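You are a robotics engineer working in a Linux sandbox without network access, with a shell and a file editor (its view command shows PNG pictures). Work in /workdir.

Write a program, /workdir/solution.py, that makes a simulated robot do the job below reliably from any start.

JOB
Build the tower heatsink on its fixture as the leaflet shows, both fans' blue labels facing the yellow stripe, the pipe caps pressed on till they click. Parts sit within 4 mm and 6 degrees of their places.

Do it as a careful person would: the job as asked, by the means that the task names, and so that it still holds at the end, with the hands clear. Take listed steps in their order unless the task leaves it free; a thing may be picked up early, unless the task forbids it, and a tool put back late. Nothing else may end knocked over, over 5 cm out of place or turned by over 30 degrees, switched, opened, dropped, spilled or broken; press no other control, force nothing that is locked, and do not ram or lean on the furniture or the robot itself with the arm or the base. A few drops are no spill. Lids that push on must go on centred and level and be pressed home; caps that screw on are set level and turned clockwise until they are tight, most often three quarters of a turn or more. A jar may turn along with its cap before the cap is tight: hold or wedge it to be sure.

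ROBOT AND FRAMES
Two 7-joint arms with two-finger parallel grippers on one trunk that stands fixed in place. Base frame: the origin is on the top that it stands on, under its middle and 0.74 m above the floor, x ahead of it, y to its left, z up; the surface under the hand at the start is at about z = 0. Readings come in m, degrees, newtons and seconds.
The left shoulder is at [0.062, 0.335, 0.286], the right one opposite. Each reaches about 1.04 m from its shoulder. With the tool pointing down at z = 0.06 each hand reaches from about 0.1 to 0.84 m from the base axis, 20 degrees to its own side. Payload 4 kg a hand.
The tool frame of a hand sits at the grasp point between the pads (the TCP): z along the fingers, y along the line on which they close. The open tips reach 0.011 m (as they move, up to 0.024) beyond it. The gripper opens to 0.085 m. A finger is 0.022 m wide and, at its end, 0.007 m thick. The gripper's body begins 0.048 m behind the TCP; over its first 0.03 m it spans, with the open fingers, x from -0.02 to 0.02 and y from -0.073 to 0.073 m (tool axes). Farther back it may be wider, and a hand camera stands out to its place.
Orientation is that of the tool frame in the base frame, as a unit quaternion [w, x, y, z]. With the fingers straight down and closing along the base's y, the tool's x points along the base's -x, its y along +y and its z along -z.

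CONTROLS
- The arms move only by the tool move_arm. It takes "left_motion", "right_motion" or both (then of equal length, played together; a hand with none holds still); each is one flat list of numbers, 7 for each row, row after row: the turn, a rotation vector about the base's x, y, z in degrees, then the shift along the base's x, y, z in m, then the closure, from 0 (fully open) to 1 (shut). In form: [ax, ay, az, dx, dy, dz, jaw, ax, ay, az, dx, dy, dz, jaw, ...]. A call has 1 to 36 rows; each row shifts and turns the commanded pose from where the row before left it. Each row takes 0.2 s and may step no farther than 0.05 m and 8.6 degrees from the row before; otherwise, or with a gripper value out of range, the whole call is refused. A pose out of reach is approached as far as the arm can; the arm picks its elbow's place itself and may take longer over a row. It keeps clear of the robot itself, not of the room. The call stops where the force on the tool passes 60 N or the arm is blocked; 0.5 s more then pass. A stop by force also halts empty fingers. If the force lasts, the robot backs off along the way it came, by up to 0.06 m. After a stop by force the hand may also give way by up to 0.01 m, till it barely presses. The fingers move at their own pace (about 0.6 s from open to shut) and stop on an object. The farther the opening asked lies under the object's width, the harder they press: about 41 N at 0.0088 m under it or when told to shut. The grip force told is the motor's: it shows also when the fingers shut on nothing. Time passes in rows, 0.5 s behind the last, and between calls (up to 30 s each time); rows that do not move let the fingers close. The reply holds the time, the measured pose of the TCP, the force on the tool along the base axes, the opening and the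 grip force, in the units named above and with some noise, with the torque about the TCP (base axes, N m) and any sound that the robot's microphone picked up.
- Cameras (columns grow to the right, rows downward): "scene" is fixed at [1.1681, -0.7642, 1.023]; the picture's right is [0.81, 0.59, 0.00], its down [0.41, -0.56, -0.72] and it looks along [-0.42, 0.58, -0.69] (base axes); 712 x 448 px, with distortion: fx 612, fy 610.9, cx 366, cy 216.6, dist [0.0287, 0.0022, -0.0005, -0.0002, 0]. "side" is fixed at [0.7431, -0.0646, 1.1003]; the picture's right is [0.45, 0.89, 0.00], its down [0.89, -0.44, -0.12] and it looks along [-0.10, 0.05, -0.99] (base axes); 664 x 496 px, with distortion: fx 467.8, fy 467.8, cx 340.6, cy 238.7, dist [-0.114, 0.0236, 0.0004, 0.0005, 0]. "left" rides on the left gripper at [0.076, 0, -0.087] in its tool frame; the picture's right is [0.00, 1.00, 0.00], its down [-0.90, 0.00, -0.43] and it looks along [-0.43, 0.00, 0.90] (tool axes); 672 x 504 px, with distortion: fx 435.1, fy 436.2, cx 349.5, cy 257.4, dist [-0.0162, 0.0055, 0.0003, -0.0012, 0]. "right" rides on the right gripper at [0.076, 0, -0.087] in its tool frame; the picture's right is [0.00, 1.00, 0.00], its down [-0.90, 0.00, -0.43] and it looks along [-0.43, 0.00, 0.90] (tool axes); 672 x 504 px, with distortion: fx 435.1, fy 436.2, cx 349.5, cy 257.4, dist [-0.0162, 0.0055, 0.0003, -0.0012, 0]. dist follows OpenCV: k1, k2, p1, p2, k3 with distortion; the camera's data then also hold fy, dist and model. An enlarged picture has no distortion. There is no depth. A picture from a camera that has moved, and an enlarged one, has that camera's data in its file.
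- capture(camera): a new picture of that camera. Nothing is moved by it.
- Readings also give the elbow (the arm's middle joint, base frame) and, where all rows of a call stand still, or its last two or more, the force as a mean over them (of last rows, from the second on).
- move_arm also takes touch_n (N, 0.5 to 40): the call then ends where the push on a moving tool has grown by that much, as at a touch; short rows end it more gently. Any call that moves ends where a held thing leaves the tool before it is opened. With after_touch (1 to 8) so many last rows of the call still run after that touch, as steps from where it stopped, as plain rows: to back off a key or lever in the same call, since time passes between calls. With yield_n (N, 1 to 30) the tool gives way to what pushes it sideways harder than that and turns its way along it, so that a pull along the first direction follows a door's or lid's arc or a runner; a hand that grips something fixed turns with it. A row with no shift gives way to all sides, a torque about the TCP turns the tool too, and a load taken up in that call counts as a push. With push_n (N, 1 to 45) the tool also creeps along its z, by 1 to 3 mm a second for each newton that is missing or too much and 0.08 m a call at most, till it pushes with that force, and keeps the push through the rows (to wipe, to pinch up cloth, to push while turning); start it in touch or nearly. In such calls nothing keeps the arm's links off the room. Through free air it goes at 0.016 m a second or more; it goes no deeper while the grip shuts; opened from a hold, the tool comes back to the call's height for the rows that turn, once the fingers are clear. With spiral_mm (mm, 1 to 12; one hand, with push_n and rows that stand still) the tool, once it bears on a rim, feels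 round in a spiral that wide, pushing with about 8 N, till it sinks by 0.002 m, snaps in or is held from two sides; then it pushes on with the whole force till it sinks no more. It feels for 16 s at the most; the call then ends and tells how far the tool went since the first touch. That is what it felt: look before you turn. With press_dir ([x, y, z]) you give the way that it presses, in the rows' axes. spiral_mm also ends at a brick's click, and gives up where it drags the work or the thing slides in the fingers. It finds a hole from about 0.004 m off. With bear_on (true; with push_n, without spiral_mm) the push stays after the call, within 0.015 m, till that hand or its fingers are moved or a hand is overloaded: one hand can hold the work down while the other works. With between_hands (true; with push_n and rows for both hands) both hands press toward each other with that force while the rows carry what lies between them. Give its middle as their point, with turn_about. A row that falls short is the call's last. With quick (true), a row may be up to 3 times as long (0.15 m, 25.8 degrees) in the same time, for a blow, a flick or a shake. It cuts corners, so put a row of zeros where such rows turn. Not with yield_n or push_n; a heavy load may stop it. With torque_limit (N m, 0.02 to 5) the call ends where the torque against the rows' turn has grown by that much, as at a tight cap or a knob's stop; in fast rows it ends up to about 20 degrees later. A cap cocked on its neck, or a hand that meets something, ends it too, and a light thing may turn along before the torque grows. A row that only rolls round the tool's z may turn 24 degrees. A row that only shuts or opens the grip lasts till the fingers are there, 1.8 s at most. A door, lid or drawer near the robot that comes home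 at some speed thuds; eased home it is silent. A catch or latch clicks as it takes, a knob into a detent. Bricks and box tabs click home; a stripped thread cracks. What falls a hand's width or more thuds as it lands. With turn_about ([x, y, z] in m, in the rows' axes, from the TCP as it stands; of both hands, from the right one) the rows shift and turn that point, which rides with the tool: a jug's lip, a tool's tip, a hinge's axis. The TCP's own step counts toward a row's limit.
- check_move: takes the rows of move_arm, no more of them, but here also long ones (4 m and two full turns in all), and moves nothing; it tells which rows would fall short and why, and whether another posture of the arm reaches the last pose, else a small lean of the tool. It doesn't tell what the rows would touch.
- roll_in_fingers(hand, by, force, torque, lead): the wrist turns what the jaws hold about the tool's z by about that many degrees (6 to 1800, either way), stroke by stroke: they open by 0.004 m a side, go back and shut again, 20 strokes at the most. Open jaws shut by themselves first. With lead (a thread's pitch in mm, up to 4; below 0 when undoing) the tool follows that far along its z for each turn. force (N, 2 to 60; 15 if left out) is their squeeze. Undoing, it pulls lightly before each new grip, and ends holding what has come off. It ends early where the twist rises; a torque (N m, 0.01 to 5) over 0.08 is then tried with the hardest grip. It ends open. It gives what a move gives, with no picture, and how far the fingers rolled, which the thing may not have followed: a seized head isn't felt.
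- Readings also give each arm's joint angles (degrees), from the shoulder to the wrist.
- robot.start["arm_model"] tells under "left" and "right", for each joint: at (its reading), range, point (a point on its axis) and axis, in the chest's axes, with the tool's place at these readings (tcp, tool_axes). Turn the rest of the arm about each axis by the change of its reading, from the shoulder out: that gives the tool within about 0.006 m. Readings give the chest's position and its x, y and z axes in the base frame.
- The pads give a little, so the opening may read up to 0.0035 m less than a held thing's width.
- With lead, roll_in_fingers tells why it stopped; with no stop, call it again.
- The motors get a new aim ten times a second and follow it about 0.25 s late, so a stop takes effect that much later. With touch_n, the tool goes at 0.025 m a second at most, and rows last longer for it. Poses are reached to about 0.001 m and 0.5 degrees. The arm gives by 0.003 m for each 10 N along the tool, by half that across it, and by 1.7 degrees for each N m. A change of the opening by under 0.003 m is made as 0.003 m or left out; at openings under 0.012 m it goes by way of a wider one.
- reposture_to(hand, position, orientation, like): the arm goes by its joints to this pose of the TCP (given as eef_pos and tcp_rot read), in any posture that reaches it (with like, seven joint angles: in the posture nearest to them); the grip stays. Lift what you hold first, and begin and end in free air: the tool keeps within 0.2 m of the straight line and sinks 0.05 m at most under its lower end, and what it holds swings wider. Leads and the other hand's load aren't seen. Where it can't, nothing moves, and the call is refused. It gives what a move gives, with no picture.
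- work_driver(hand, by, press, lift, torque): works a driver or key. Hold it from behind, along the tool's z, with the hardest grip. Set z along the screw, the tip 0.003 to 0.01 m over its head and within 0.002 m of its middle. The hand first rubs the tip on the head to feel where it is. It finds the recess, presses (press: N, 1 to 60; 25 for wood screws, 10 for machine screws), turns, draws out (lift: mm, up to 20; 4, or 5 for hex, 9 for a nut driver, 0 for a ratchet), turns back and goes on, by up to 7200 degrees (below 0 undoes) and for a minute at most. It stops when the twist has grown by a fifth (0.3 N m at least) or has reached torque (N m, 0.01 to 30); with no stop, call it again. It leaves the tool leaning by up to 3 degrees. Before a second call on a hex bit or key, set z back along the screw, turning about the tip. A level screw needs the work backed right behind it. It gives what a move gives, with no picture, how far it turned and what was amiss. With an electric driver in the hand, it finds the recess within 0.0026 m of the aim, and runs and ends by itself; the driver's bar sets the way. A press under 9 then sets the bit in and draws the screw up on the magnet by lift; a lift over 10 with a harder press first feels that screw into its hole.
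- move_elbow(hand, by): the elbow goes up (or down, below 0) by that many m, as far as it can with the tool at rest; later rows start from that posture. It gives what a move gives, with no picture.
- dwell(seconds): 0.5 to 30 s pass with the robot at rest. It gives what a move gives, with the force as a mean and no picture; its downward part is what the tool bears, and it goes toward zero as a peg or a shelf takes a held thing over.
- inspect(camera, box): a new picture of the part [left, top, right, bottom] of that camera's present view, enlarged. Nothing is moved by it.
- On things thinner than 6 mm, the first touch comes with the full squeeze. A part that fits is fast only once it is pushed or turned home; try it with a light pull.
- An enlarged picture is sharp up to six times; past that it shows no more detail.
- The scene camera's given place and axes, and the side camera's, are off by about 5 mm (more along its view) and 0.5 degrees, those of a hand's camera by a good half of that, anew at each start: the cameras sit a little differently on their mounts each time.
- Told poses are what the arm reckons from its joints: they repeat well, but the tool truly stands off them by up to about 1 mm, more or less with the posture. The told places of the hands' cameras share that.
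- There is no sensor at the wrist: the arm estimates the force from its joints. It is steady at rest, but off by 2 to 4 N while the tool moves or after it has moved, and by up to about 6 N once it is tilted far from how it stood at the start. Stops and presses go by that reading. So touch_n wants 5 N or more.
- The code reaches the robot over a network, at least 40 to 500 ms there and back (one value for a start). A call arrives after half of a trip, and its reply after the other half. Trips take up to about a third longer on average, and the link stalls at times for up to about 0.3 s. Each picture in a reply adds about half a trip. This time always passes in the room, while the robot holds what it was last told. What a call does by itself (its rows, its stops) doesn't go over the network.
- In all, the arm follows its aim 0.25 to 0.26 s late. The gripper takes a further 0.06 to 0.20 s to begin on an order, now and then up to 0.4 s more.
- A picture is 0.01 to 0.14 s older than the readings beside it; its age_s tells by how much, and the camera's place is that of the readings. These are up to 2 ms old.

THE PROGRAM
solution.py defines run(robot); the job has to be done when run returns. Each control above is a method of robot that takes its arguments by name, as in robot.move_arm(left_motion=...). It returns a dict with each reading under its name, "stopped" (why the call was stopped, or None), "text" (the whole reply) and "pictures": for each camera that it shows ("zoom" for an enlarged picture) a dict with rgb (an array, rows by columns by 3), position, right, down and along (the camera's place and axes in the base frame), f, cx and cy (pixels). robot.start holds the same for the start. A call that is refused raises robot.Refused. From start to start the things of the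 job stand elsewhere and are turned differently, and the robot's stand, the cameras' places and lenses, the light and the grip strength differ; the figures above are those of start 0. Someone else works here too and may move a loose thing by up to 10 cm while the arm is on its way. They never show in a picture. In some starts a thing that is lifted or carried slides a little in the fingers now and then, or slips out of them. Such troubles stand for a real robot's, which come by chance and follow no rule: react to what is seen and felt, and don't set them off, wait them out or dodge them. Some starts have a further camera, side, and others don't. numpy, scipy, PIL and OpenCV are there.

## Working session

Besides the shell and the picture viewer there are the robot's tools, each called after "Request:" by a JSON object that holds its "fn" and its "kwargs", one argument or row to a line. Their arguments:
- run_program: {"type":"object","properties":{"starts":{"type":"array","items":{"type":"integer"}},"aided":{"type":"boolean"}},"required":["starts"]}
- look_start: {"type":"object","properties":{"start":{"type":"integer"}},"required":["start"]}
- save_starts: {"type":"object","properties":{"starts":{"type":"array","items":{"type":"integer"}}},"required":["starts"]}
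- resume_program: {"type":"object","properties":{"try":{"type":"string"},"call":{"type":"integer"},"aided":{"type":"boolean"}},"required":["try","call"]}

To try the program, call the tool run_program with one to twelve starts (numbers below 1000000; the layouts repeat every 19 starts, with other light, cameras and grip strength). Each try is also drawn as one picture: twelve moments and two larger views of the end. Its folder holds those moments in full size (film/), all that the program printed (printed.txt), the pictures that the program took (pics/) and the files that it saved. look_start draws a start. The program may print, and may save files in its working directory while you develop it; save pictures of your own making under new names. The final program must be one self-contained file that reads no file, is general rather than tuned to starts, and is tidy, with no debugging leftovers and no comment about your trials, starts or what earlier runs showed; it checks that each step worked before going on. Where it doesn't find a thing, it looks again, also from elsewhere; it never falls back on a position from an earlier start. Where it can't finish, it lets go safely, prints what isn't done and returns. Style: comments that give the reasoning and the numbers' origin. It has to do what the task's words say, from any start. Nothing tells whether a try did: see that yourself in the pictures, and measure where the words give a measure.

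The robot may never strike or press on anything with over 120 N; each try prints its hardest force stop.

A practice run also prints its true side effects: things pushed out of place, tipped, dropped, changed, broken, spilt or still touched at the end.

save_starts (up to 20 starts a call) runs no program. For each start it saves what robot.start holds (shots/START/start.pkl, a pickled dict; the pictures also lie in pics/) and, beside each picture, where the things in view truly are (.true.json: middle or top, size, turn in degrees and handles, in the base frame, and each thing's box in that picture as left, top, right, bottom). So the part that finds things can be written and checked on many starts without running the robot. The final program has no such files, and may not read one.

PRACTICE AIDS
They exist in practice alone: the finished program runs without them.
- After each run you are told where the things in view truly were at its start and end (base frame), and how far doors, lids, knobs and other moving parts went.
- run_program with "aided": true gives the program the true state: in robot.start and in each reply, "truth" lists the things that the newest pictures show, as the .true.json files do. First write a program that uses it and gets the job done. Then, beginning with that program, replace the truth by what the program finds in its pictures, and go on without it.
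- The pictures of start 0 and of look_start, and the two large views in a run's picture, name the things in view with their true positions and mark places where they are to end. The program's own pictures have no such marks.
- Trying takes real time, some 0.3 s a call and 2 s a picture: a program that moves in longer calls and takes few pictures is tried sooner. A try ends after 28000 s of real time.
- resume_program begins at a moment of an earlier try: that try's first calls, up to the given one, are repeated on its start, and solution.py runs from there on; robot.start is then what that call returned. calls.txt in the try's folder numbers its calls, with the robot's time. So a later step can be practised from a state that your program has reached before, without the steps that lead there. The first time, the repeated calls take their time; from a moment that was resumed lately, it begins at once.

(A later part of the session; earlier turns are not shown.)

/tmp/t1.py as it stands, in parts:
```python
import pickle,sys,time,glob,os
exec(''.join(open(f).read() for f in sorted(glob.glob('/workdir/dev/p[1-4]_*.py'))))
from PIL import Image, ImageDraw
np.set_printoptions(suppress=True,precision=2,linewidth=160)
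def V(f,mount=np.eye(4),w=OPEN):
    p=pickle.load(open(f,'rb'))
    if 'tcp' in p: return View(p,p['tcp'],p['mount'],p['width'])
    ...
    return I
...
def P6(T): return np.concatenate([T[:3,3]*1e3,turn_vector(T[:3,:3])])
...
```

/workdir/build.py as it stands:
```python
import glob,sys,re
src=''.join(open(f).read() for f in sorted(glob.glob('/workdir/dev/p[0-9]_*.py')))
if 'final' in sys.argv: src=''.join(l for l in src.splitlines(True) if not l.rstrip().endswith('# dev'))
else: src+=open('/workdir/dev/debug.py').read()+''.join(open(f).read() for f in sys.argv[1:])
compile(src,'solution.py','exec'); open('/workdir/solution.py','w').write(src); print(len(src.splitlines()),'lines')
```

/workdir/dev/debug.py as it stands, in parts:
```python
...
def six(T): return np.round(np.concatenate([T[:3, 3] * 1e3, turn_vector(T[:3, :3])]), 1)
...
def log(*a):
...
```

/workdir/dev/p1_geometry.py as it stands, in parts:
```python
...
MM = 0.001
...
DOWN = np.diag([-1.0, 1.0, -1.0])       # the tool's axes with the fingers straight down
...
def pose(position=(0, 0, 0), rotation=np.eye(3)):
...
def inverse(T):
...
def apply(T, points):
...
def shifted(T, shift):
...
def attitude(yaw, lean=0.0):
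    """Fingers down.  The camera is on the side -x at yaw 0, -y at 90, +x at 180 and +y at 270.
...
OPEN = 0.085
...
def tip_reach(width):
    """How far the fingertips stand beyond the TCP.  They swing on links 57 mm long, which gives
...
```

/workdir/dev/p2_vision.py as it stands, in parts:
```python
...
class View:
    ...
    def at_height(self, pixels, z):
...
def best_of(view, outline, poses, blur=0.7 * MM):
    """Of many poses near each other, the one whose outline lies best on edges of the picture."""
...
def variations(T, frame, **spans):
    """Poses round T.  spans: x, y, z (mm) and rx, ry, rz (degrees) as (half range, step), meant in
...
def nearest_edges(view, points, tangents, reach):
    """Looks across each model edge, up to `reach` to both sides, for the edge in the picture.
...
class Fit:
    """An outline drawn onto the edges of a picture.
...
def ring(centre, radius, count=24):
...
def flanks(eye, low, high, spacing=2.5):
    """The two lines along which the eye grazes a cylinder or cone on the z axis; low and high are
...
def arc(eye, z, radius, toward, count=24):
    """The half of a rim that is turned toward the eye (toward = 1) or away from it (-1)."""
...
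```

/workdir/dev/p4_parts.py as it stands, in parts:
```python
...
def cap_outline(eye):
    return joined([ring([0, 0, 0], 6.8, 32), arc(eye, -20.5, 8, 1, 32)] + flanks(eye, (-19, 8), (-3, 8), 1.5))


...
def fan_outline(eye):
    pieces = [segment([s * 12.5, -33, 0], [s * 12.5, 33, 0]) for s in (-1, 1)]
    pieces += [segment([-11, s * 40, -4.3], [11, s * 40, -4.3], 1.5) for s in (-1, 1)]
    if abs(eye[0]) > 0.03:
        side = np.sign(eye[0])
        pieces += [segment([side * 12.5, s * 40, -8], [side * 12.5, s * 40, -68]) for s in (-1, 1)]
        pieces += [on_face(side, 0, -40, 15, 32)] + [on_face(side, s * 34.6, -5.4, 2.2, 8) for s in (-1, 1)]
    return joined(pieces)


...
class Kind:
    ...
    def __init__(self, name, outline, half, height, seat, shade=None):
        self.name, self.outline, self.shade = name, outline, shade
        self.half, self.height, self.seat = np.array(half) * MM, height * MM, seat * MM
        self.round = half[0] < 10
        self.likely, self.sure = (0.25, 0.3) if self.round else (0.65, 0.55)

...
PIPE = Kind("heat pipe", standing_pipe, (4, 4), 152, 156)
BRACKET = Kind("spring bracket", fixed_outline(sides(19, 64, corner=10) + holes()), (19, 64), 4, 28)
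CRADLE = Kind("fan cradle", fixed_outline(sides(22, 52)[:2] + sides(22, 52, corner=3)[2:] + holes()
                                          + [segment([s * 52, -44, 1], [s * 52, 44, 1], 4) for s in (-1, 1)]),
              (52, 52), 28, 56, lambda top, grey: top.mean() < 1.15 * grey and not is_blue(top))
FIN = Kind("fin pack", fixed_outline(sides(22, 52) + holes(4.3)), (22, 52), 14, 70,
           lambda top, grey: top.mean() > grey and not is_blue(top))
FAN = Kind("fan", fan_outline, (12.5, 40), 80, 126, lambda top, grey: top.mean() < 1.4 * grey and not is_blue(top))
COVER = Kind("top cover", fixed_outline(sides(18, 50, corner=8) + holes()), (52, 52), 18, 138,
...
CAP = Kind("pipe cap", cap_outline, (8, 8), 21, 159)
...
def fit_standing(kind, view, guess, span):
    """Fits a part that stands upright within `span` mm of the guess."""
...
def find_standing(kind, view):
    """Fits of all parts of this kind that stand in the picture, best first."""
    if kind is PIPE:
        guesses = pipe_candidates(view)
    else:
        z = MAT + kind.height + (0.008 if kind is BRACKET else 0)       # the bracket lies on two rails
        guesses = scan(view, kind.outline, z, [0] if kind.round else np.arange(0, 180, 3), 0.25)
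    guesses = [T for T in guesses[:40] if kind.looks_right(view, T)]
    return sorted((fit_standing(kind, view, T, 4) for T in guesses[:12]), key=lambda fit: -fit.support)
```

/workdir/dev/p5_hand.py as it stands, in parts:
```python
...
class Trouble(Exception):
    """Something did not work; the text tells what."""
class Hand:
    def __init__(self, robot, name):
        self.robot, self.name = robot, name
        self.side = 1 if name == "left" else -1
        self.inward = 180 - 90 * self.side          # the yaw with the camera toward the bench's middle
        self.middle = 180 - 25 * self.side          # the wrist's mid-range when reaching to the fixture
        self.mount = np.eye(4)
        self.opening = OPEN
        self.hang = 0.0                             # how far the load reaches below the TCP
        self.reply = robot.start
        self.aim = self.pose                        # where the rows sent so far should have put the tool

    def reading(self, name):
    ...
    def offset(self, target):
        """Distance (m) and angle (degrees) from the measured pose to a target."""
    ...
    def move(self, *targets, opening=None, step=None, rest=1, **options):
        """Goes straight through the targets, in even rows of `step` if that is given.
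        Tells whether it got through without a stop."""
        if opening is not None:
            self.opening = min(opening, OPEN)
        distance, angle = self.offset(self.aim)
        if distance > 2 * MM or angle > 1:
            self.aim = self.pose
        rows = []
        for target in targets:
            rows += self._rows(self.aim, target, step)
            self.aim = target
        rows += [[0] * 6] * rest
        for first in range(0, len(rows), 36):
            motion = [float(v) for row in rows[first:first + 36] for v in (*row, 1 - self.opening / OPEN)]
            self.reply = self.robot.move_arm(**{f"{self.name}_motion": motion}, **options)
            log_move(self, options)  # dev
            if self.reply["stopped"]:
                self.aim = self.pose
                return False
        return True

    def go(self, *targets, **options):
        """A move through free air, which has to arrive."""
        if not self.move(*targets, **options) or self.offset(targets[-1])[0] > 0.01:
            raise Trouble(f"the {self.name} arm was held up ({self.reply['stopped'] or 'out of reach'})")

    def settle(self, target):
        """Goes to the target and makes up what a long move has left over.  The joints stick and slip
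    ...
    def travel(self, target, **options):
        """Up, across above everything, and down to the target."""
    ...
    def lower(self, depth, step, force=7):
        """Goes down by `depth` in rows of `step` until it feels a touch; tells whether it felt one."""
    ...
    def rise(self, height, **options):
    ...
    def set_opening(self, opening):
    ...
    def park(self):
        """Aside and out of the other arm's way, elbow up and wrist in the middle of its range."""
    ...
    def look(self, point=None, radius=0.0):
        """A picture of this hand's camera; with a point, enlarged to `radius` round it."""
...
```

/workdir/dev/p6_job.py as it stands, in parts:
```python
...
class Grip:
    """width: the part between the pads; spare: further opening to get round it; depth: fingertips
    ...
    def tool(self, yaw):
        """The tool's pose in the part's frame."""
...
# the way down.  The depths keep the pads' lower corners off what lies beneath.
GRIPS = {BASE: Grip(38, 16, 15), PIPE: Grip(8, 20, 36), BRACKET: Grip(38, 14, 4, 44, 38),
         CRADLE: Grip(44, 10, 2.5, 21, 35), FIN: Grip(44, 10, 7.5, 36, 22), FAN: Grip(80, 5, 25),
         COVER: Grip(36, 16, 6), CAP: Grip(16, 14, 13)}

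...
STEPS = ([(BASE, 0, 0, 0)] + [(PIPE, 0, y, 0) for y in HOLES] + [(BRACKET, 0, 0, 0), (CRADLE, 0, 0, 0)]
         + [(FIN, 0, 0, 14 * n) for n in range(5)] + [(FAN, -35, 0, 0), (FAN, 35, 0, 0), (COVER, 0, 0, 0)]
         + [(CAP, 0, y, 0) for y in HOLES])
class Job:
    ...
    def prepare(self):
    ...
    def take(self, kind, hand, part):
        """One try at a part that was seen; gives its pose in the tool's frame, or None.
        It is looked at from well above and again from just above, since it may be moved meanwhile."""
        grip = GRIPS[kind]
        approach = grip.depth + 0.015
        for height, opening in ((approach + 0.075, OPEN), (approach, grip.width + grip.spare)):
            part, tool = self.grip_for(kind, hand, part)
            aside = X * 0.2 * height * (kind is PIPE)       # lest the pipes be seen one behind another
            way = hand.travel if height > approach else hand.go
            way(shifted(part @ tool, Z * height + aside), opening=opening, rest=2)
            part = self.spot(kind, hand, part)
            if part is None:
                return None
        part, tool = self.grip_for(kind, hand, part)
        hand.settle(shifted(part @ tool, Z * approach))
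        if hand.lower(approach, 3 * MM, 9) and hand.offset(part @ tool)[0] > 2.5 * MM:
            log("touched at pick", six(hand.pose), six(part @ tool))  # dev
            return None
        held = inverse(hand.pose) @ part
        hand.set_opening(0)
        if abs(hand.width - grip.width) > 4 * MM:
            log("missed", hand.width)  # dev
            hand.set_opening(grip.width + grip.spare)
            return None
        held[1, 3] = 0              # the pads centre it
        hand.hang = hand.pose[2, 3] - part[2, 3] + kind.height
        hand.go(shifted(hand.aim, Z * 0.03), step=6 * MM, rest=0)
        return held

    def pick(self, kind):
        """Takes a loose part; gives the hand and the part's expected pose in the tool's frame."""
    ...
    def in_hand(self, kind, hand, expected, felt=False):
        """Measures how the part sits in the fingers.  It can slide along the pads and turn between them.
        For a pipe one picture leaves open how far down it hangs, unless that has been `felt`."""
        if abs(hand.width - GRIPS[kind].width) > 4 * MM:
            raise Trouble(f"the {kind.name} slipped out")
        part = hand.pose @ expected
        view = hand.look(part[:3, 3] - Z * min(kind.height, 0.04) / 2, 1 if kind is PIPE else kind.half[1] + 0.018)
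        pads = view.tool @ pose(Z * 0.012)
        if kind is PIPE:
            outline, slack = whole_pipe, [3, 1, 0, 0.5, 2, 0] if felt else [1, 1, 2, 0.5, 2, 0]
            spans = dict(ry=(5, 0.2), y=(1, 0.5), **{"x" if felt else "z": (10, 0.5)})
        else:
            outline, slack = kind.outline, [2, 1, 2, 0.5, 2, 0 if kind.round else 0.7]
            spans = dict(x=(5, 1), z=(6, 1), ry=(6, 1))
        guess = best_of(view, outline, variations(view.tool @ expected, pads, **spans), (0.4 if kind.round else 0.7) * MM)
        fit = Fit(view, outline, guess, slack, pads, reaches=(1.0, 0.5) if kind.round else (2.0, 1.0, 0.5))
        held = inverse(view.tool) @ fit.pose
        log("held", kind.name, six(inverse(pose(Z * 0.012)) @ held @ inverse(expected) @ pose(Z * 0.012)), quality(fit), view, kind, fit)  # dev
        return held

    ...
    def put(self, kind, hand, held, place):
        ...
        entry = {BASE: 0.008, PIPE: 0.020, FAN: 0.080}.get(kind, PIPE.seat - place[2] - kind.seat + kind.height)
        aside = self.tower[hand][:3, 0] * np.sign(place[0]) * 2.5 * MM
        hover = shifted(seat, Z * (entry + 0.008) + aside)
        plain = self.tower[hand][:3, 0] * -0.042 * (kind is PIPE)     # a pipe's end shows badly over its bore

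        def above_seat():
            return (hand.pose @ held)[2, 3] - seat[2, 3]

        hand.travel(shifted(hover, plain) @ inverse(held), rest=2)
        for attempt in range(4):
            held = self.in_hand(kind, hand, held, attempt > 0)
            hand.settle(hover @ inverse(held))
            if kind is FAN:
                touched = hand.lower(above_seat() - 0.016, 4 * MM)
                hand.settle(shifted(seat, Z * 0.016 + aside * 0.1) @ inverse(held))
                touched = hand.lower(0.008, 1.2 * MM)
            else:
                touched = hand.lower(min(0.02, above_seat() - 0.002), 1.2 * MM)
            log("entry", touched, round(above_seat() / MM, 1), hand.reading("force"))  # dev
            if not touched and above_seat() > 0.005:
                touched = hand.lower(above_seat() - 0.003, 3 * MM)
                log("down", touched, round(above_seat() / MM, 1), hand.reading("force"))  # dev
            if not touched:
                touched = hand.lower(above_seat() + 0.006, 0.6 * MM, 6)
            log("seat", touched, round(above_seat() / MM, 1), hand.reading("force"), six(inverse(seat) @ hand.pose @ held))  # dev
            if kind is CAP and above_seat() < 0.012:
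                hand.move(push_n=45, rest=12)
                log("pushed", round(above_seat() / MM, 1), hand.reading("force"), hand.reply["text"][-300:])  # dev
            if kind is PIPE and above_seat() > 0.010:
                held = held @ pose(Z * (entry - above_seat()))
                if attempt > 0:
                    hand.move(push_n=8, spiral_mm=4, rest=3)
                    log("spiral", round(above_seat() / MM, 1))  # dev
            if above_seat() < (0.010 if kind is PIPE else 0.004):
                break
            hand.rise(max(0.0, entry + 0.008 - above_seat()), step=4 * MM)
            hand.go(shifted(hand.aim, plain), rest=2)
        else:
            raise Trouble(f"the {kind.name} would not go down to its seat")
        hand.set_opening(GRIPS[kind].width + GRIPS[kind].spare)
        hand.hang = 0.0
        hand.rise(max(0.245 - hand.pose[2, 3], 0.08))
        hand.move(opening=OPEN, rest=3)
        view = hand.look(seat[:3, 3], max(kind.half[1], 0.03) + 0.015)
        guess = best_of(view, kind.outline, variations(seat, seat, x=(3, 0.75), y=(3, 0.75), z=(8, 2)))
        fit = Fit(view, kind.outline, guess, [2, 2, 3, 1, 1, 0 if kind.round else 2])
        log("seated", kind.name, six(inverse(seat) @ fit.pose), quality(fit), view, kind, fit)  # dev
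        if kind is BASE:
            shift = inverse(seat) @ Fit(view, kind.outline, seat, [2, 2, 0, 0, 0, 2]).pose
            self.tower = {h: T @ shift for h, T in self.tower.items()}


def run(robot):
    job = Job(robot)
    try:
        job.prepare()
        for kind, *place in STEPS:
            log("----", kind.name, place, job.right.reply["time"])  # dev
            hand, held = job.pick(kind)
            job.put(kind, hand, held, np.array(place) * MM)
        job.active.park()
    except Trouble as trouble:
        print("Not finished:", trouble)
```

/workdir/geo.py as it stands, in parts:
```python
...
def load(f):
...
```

View /workdir/runs/013_start3/film.png

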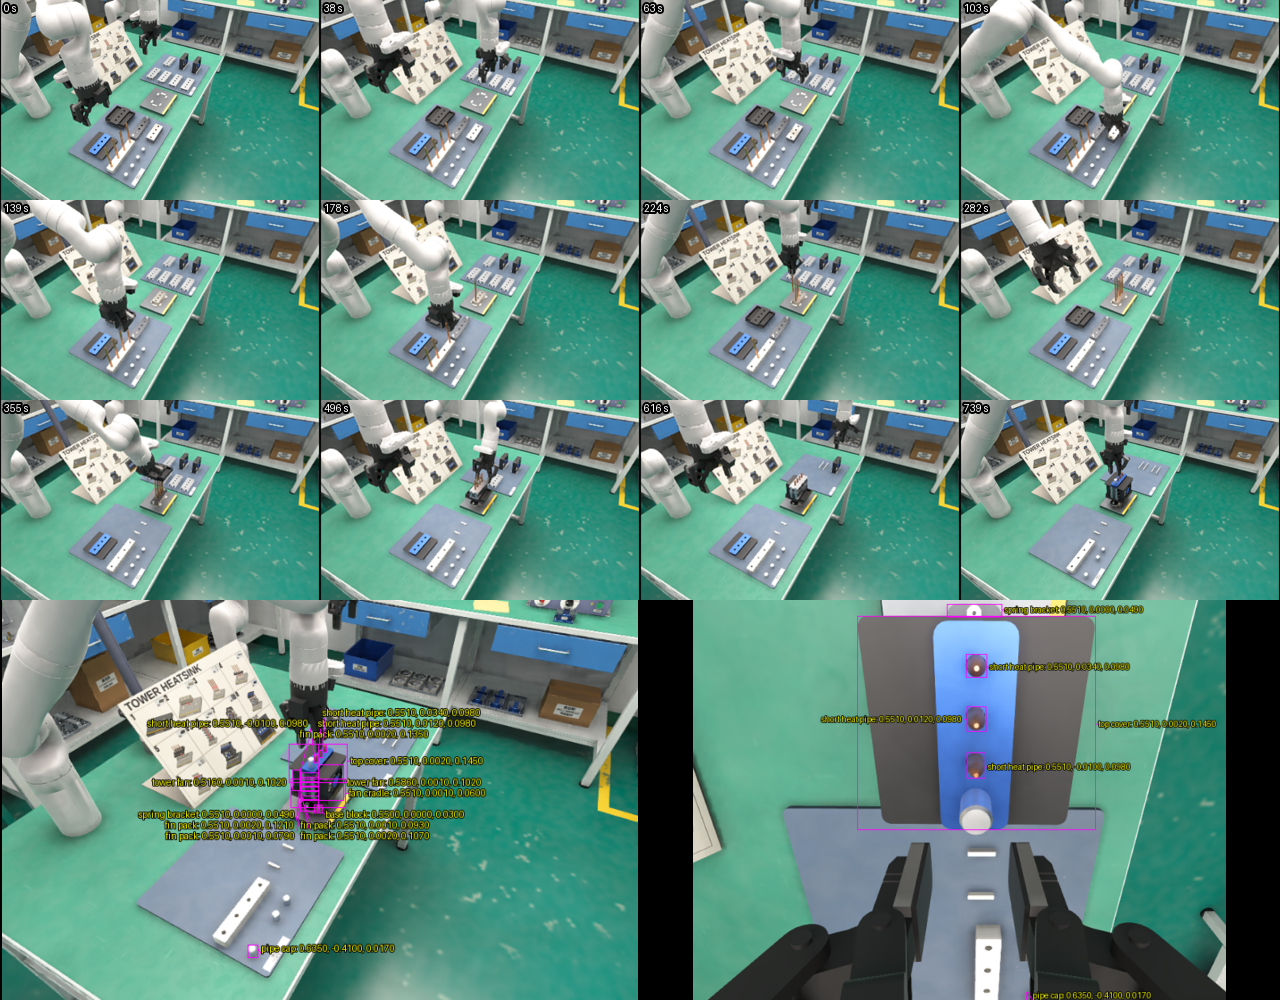

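```bash
cd /workdir/runs/013_start3; grep -n -B7 -A12 '^pushed' log.txt | grep ' mv\|seat\|pushed' | cut -c1-400; tail -4 calls.txt | cut -c1-400; cat > /tmp/t10.py <<'E'
exec(open('/tmp/t1.py').read())
for n in (82,83,84):
    v=V(f'v0{n}.pkl')
    if n<84: f=fit_standing(CAP,v,pose([.635,-.37,.027]),4)
    else:
        T=v.tool@pose([0,0,.011],DOWN.T); f=fit_standing(CAP,v,pose(T[:3,3]),4); print(P6(T),P6(f.pose))
    p,t=ring([0,0,0],6.8,48); px,n_,c=nearest_edges(v,apply(f.pose,p),t,.5*MM); q=(v.at_height(px,f.pose[2,3])-f.pose[:3,3])*1e3
    print(n,np.median(np.linalg.norm(q[c],axis=1)))
E
python3 /tmp/t10.py; python3 ../../mont.py /tmp/m.png 4 0.7 o040* o045* o050* o066* o069* o070* o071* o075* o080* o082* o083* o084*
```

```text
406-      mv r 728.1 [550.1 -29.8 195.6] d [ 0.1  0.2 -0.9] F [ 1.2 -0.7  1.7] w 15.6 q [30 42 -6 66  6 74 55] {'touch_n': 7} 
408-      mv r 728.8 [549.8 -29.8 192.9] d [-0.2  0.2 -1.4] F [ 1.7 -1.1  1.8] w 15.6 q [30 42 -6 66  6 73 55] {'touch_n': 7} 
410-      mv r 732.4 [550.3 -29.9 187.7] d [0.3 0.1 1.8] F [ 1.1 -1.2  6.2] w 15.6 q [29 42 -6 67  6 72 55] {'touch_n': 6} 
411-seat False -2.8 [ 1.1 -1.2  6.2] [ 0.4  0.1 -2.8  0.2 -0.2  0.4]
412-      mv r 735.4 [552.9 -28.  178.6] d [ 2.9  2.  -7.3] F [-5.3 -4.4 45.1] w 15.6 q [29 43 -6 67  6 70 55] {'push_n': 45} ['heard: snap']
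413:pushed -11.9 [-5.3 -4.4 45.1] r_force: 38.1
420-      mv r 737.9 [552.  -28.2 178.9] d [-0.9 -0.2  0.3] F [ 1.8 -1.3  0.9] w 30.4 q [29 43 -6 67  6 71 55]  
421-      mv r 739.3 [549.2 -31.1 228.2] d [ -2.8  -2.9 -30.7] F [ 1.4 -0.2  0.1] w 30.4 q [29 41 -6 62  6 79 55]  
354 732.4 s move_arm
355 735.4 s move_arm
356 737.9 s move_arm
357 739.3 s move_arm
82 6.5817408608701715
83 6.596822365229665
[549.87 -32.7  200.7   -0.1    0.14 -89.36] [550.28 -33.37 200.7    0.     0.     0.  ]
84 6.577462451867625
```

View /tmp/m.png

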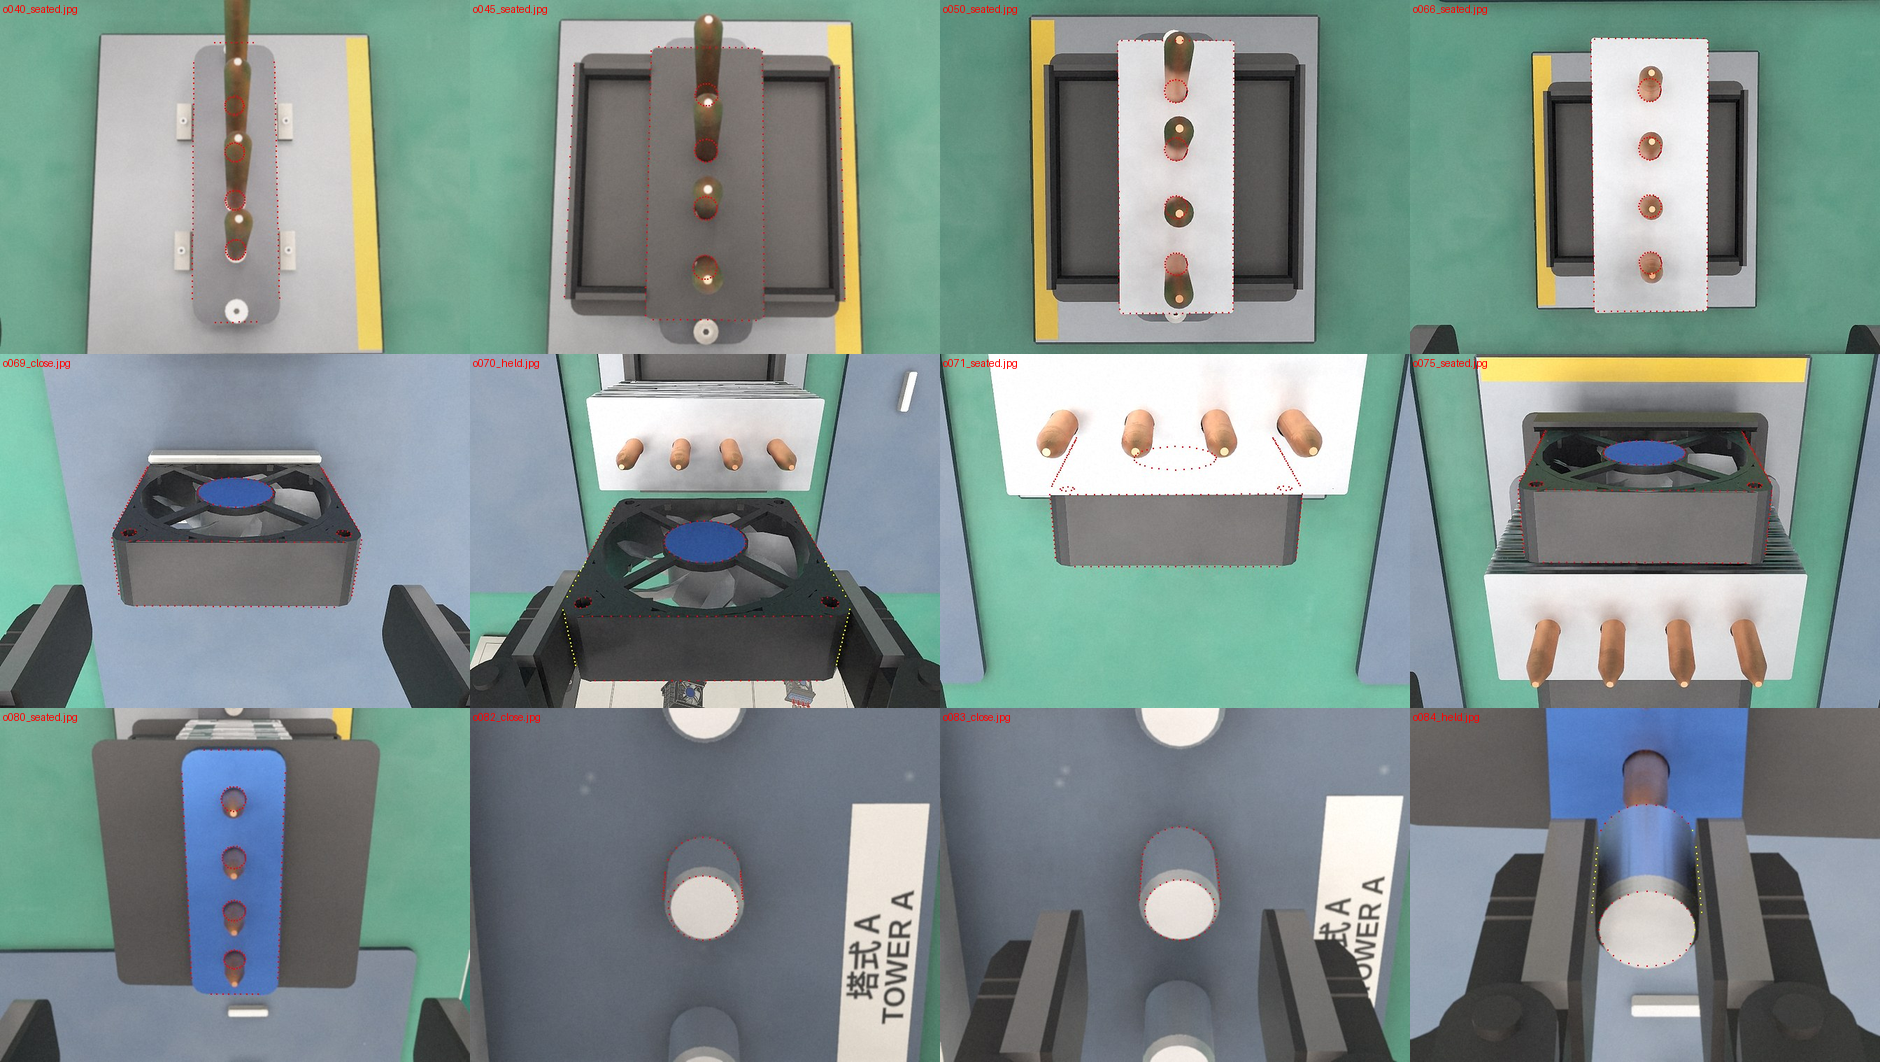

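```bash
cd /workdir; python3 - <<'E'
def sub(f,a,b):
    s=open(f).read(); assert a in s,(f,a); open(f,'w').write(s.replace(a,b))
P='dev/p4_parts.py'
sub(P,"ring([0, 0, 0], 6.8, 32), arc(eye, -20.5, 8, 1, 32)] + flanks(eye, (-19, 8), (-3, 8), 1.5))",
 "arc(eye, 0, 6.6, 1, 40), arc(eye, 0, 6.6, -1, 40), arc(eye, -21, 7.8, 1, 32)]\n                  + flanks(eye, (-19, 7.8), (-3, 7.8), 1.5))")
sub(P,"(19, 64), 4, 28)","(19, 64), 3, 27)")
sub(P,"(52, 52), 28, 56,","(52, 52), 27, 54,")
sub(P,"[s * 52, -44, 1], [s * 52, 44, 1]","[s * 52, -44, 2], [s * 52, 44, 2]")
sub(P,"(12.5, 40), 80, 126","(12.5, 40), 80, 124")
sub(P,"s * 40, -4.3], [11, s * 40, -4.3]","s * 39.8, -4.3], [11, s * 39.8, -4.3]")
sub(P,"(0.25, 0.3) if self.round","(0.2, 0.4) if self.round")
H='dev/p5_hand.py'
sub(H,'''        self.hang = 0.0                             # how far the load reaches below the TCP
''','''        self.load = None                            # the kind of part that it holds
        self.hang = 0.0                             # how far that reaches below the TCP
        self.clicks = 0
''')
sub(H,'''            if self.reply["stopped"]:
                self.aim = self.pose
                return False
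        return True
''','''            sounds = self.reply["text"].partition("heard:")[2].partition("\\n")[0]
            self.clicks += "snap" in sounds or "click" in sounds
            if self.reply["stopped"]:
                self.aim = self.pose
                break
        if self.load and (self.width < self.load.grip.width - 4 * MM or "left the tool" in str(self.reply["stopped"])):
            name, self.load, self.hang = self.load.name, None, 0.0
            raise Trouble(f"the {name} slipped out of the fingers")
        return not self.reply["stopped"]
''')
sub(H,'''        if not self.move(*targets, **options) or self.offset(targets[-1])[0] > 0.01:
            raise Trouble(f"the {self.name} arm was held up ({self.reply['stopped'] or 'out of reach'})")
''','''        through = self.move(*targets, **options)
        if through and self.offset(targets[-1])[0] > 0.005:       # as after a press, which leaves the aim too low
            through = self.move(targets[-1], rest=3)
        if not through or self.offset(targets[-1])[0] > 0.01:
            raise Trouble(f"the {self.name} arm was held up ({self.reply['stopped'] or 'out of reach'})")

    def nudge(self, shift, **options):
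        """Adds a shift to whatever was asked last, also under load."""
        self.aim = self.pose
        return self.move(shifted(self.aim, shift), **options)
''')
J='dev/p6_job.py'
sub(J,"BRACKET: Grip(38, 14, 4, 44, 38)","BRACKET: Grip(38, 14, 3, 44, 38)")
sub(J,"CAP: Grip(16, 14, 13)}","CAP: Grip(15.6, 14, 14)}\nfor _kind, _grip in GRIPS.items():\n    _kind.grip = _grip")
sub(J,'''        hand.hang = hand.pose[2, 3] - part[2, 3] + kind.height
''','''        hand.load, hand.hang = kind, hand.pose[2, 3] - part[2, 3] + kind.height
''')
sub(J,'''        if abs(hand.width - GRIPS[kind].width) > 4 * MM:
            raise Trouble(f"the {kind.name} slipped out")
''','')
sub(J,'''            if kind is CAP and above_seat() < 0.012:
                hand.move(push_n=45, rest=12)
                log("pushed", round(above_seat() / MM, 1), hand.reading("force"), hand.reply["text"][-300:])  # dev
''','')
sub(J,"(0.010 if kind is PIPE else 0.004)","(0.010 if kind is PIPE else 0.007 if kind is CAP else 0.004)")
sub(J,'''        hand.travel(shifted(hover, plain) @ inverse(held), rest=2)
''','''        hand.travel(shifted(hover, plain) @ inverse(held), rest=2)
        hand.clicks = 0
''')
sub(J,'''        hand.set_opening(GRIPS[kind].width + GRIPS[kind].spare)
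        hand.hang = 0.0
''','''        hand.load, hand.hang = None, 0.0
        hand.set_opening(GRIPS[kind].width + GRIPS[kind].spare)
        if kind is CAP:
            self.press(hand, seat)
''')
sub(J,'''        guess = best_of(view, kind.outline, variations(seat, seat, x=(3, 0.75), y=(3, 0.75), z=(8, 2)))
        fit = Fit(view, kind.outline, guess, [2, 2, 3, 1, 1, 0 if kind.round else 2])
''','''        if kind is PIPE:
            fit = fit_standing(kind, view, seat, 6)
        else:
            guess = best_of(view, kind.outline, variations(seat, seat, x=(3, 0.75), y=(3, 0.75), z=(8, 2)))
            fit = Fit(view, kind.outline, guess, [2, 2, 3, 1, 1, 0 if kind.round else 2])
''')
s=open(J).read()
i=s.index('\ndef run(')
s=s[:i]+'''    def press(self, hand, seat):
        """Presses a cap with the shut fingertips, harder step by step, until it clicks."""
        hand.rise(0.03)
        above = pose(seat[:3, 3] + Z * (tip_reach(0) + 0.008), attitude(hand.inward))
        hand.go(shifted(above, Z * 0.004), opening=0, rest=4)
        hand.settle(above)
        hand.lower(0.014, 1 * MM)
        log("on cap", round((hand.pose[2, 3] - tip_reach(0) - seat[2, 3]) / MM, 1), hand.clicks)  # dev
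        start, rest = hand.pose[:3, 3], hand.reading("force")
        for _ in range(10):
            push = hand.reading("force")[2] - rest[2]
            if (hand.clicks and push > 15) or push > 48:
                break
            drift = (hand.pose[:3, 3] - start) * [1, 1, 0]
            hand.nudge(-Z * min(0.003, (52 - push) * 0.3 * MM) - drift, step=1.5 * MM, rest=2)
            log("press", round((hand.pose[2, 3] - tip_reach(0) - seat[2, 3]) / MM, 1), hand.reading("force"), drift / MM, hand.clicks)  # dev
        hand.nudge(Z * 0.025, step=3 * MM)

    def build(self, kind, place):
        for attempt in range(5):
            try:
                hand, held = self.pick(kind)
                return self.put(kind, hand, held, place)
            except Trouble as trouble:
                log("TROUBLE", trouble, six(self.active.pose))  # dev
                if self.active.load or "slipped" not in str(trouble):
                    raise
                self.known[kind] = []
                self.active.set_opening(kind.grip.width + kind.grip.spare)
                self.active.rise(0.06)
                self.active.move(opening=OPEN, rest=3)
                self.active.look()  # dev
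        raise Trouble(f"the {kind.name} kept slipping")


def run(robot):
    job = Job(robot)
    try:
        job.prepare()
        for kind, *place in STEPS:
            log("----", kind.name, place, job.active.reply["time"])  # dev
            job.build(kind, np.array(place) * MM)
        job.active.park()
    except Trouble as trouble:
        print("Not finished:", trouble)
'''
open(J,'w').write(s)
E
python3 build.py
```

```text
1037 lines
```

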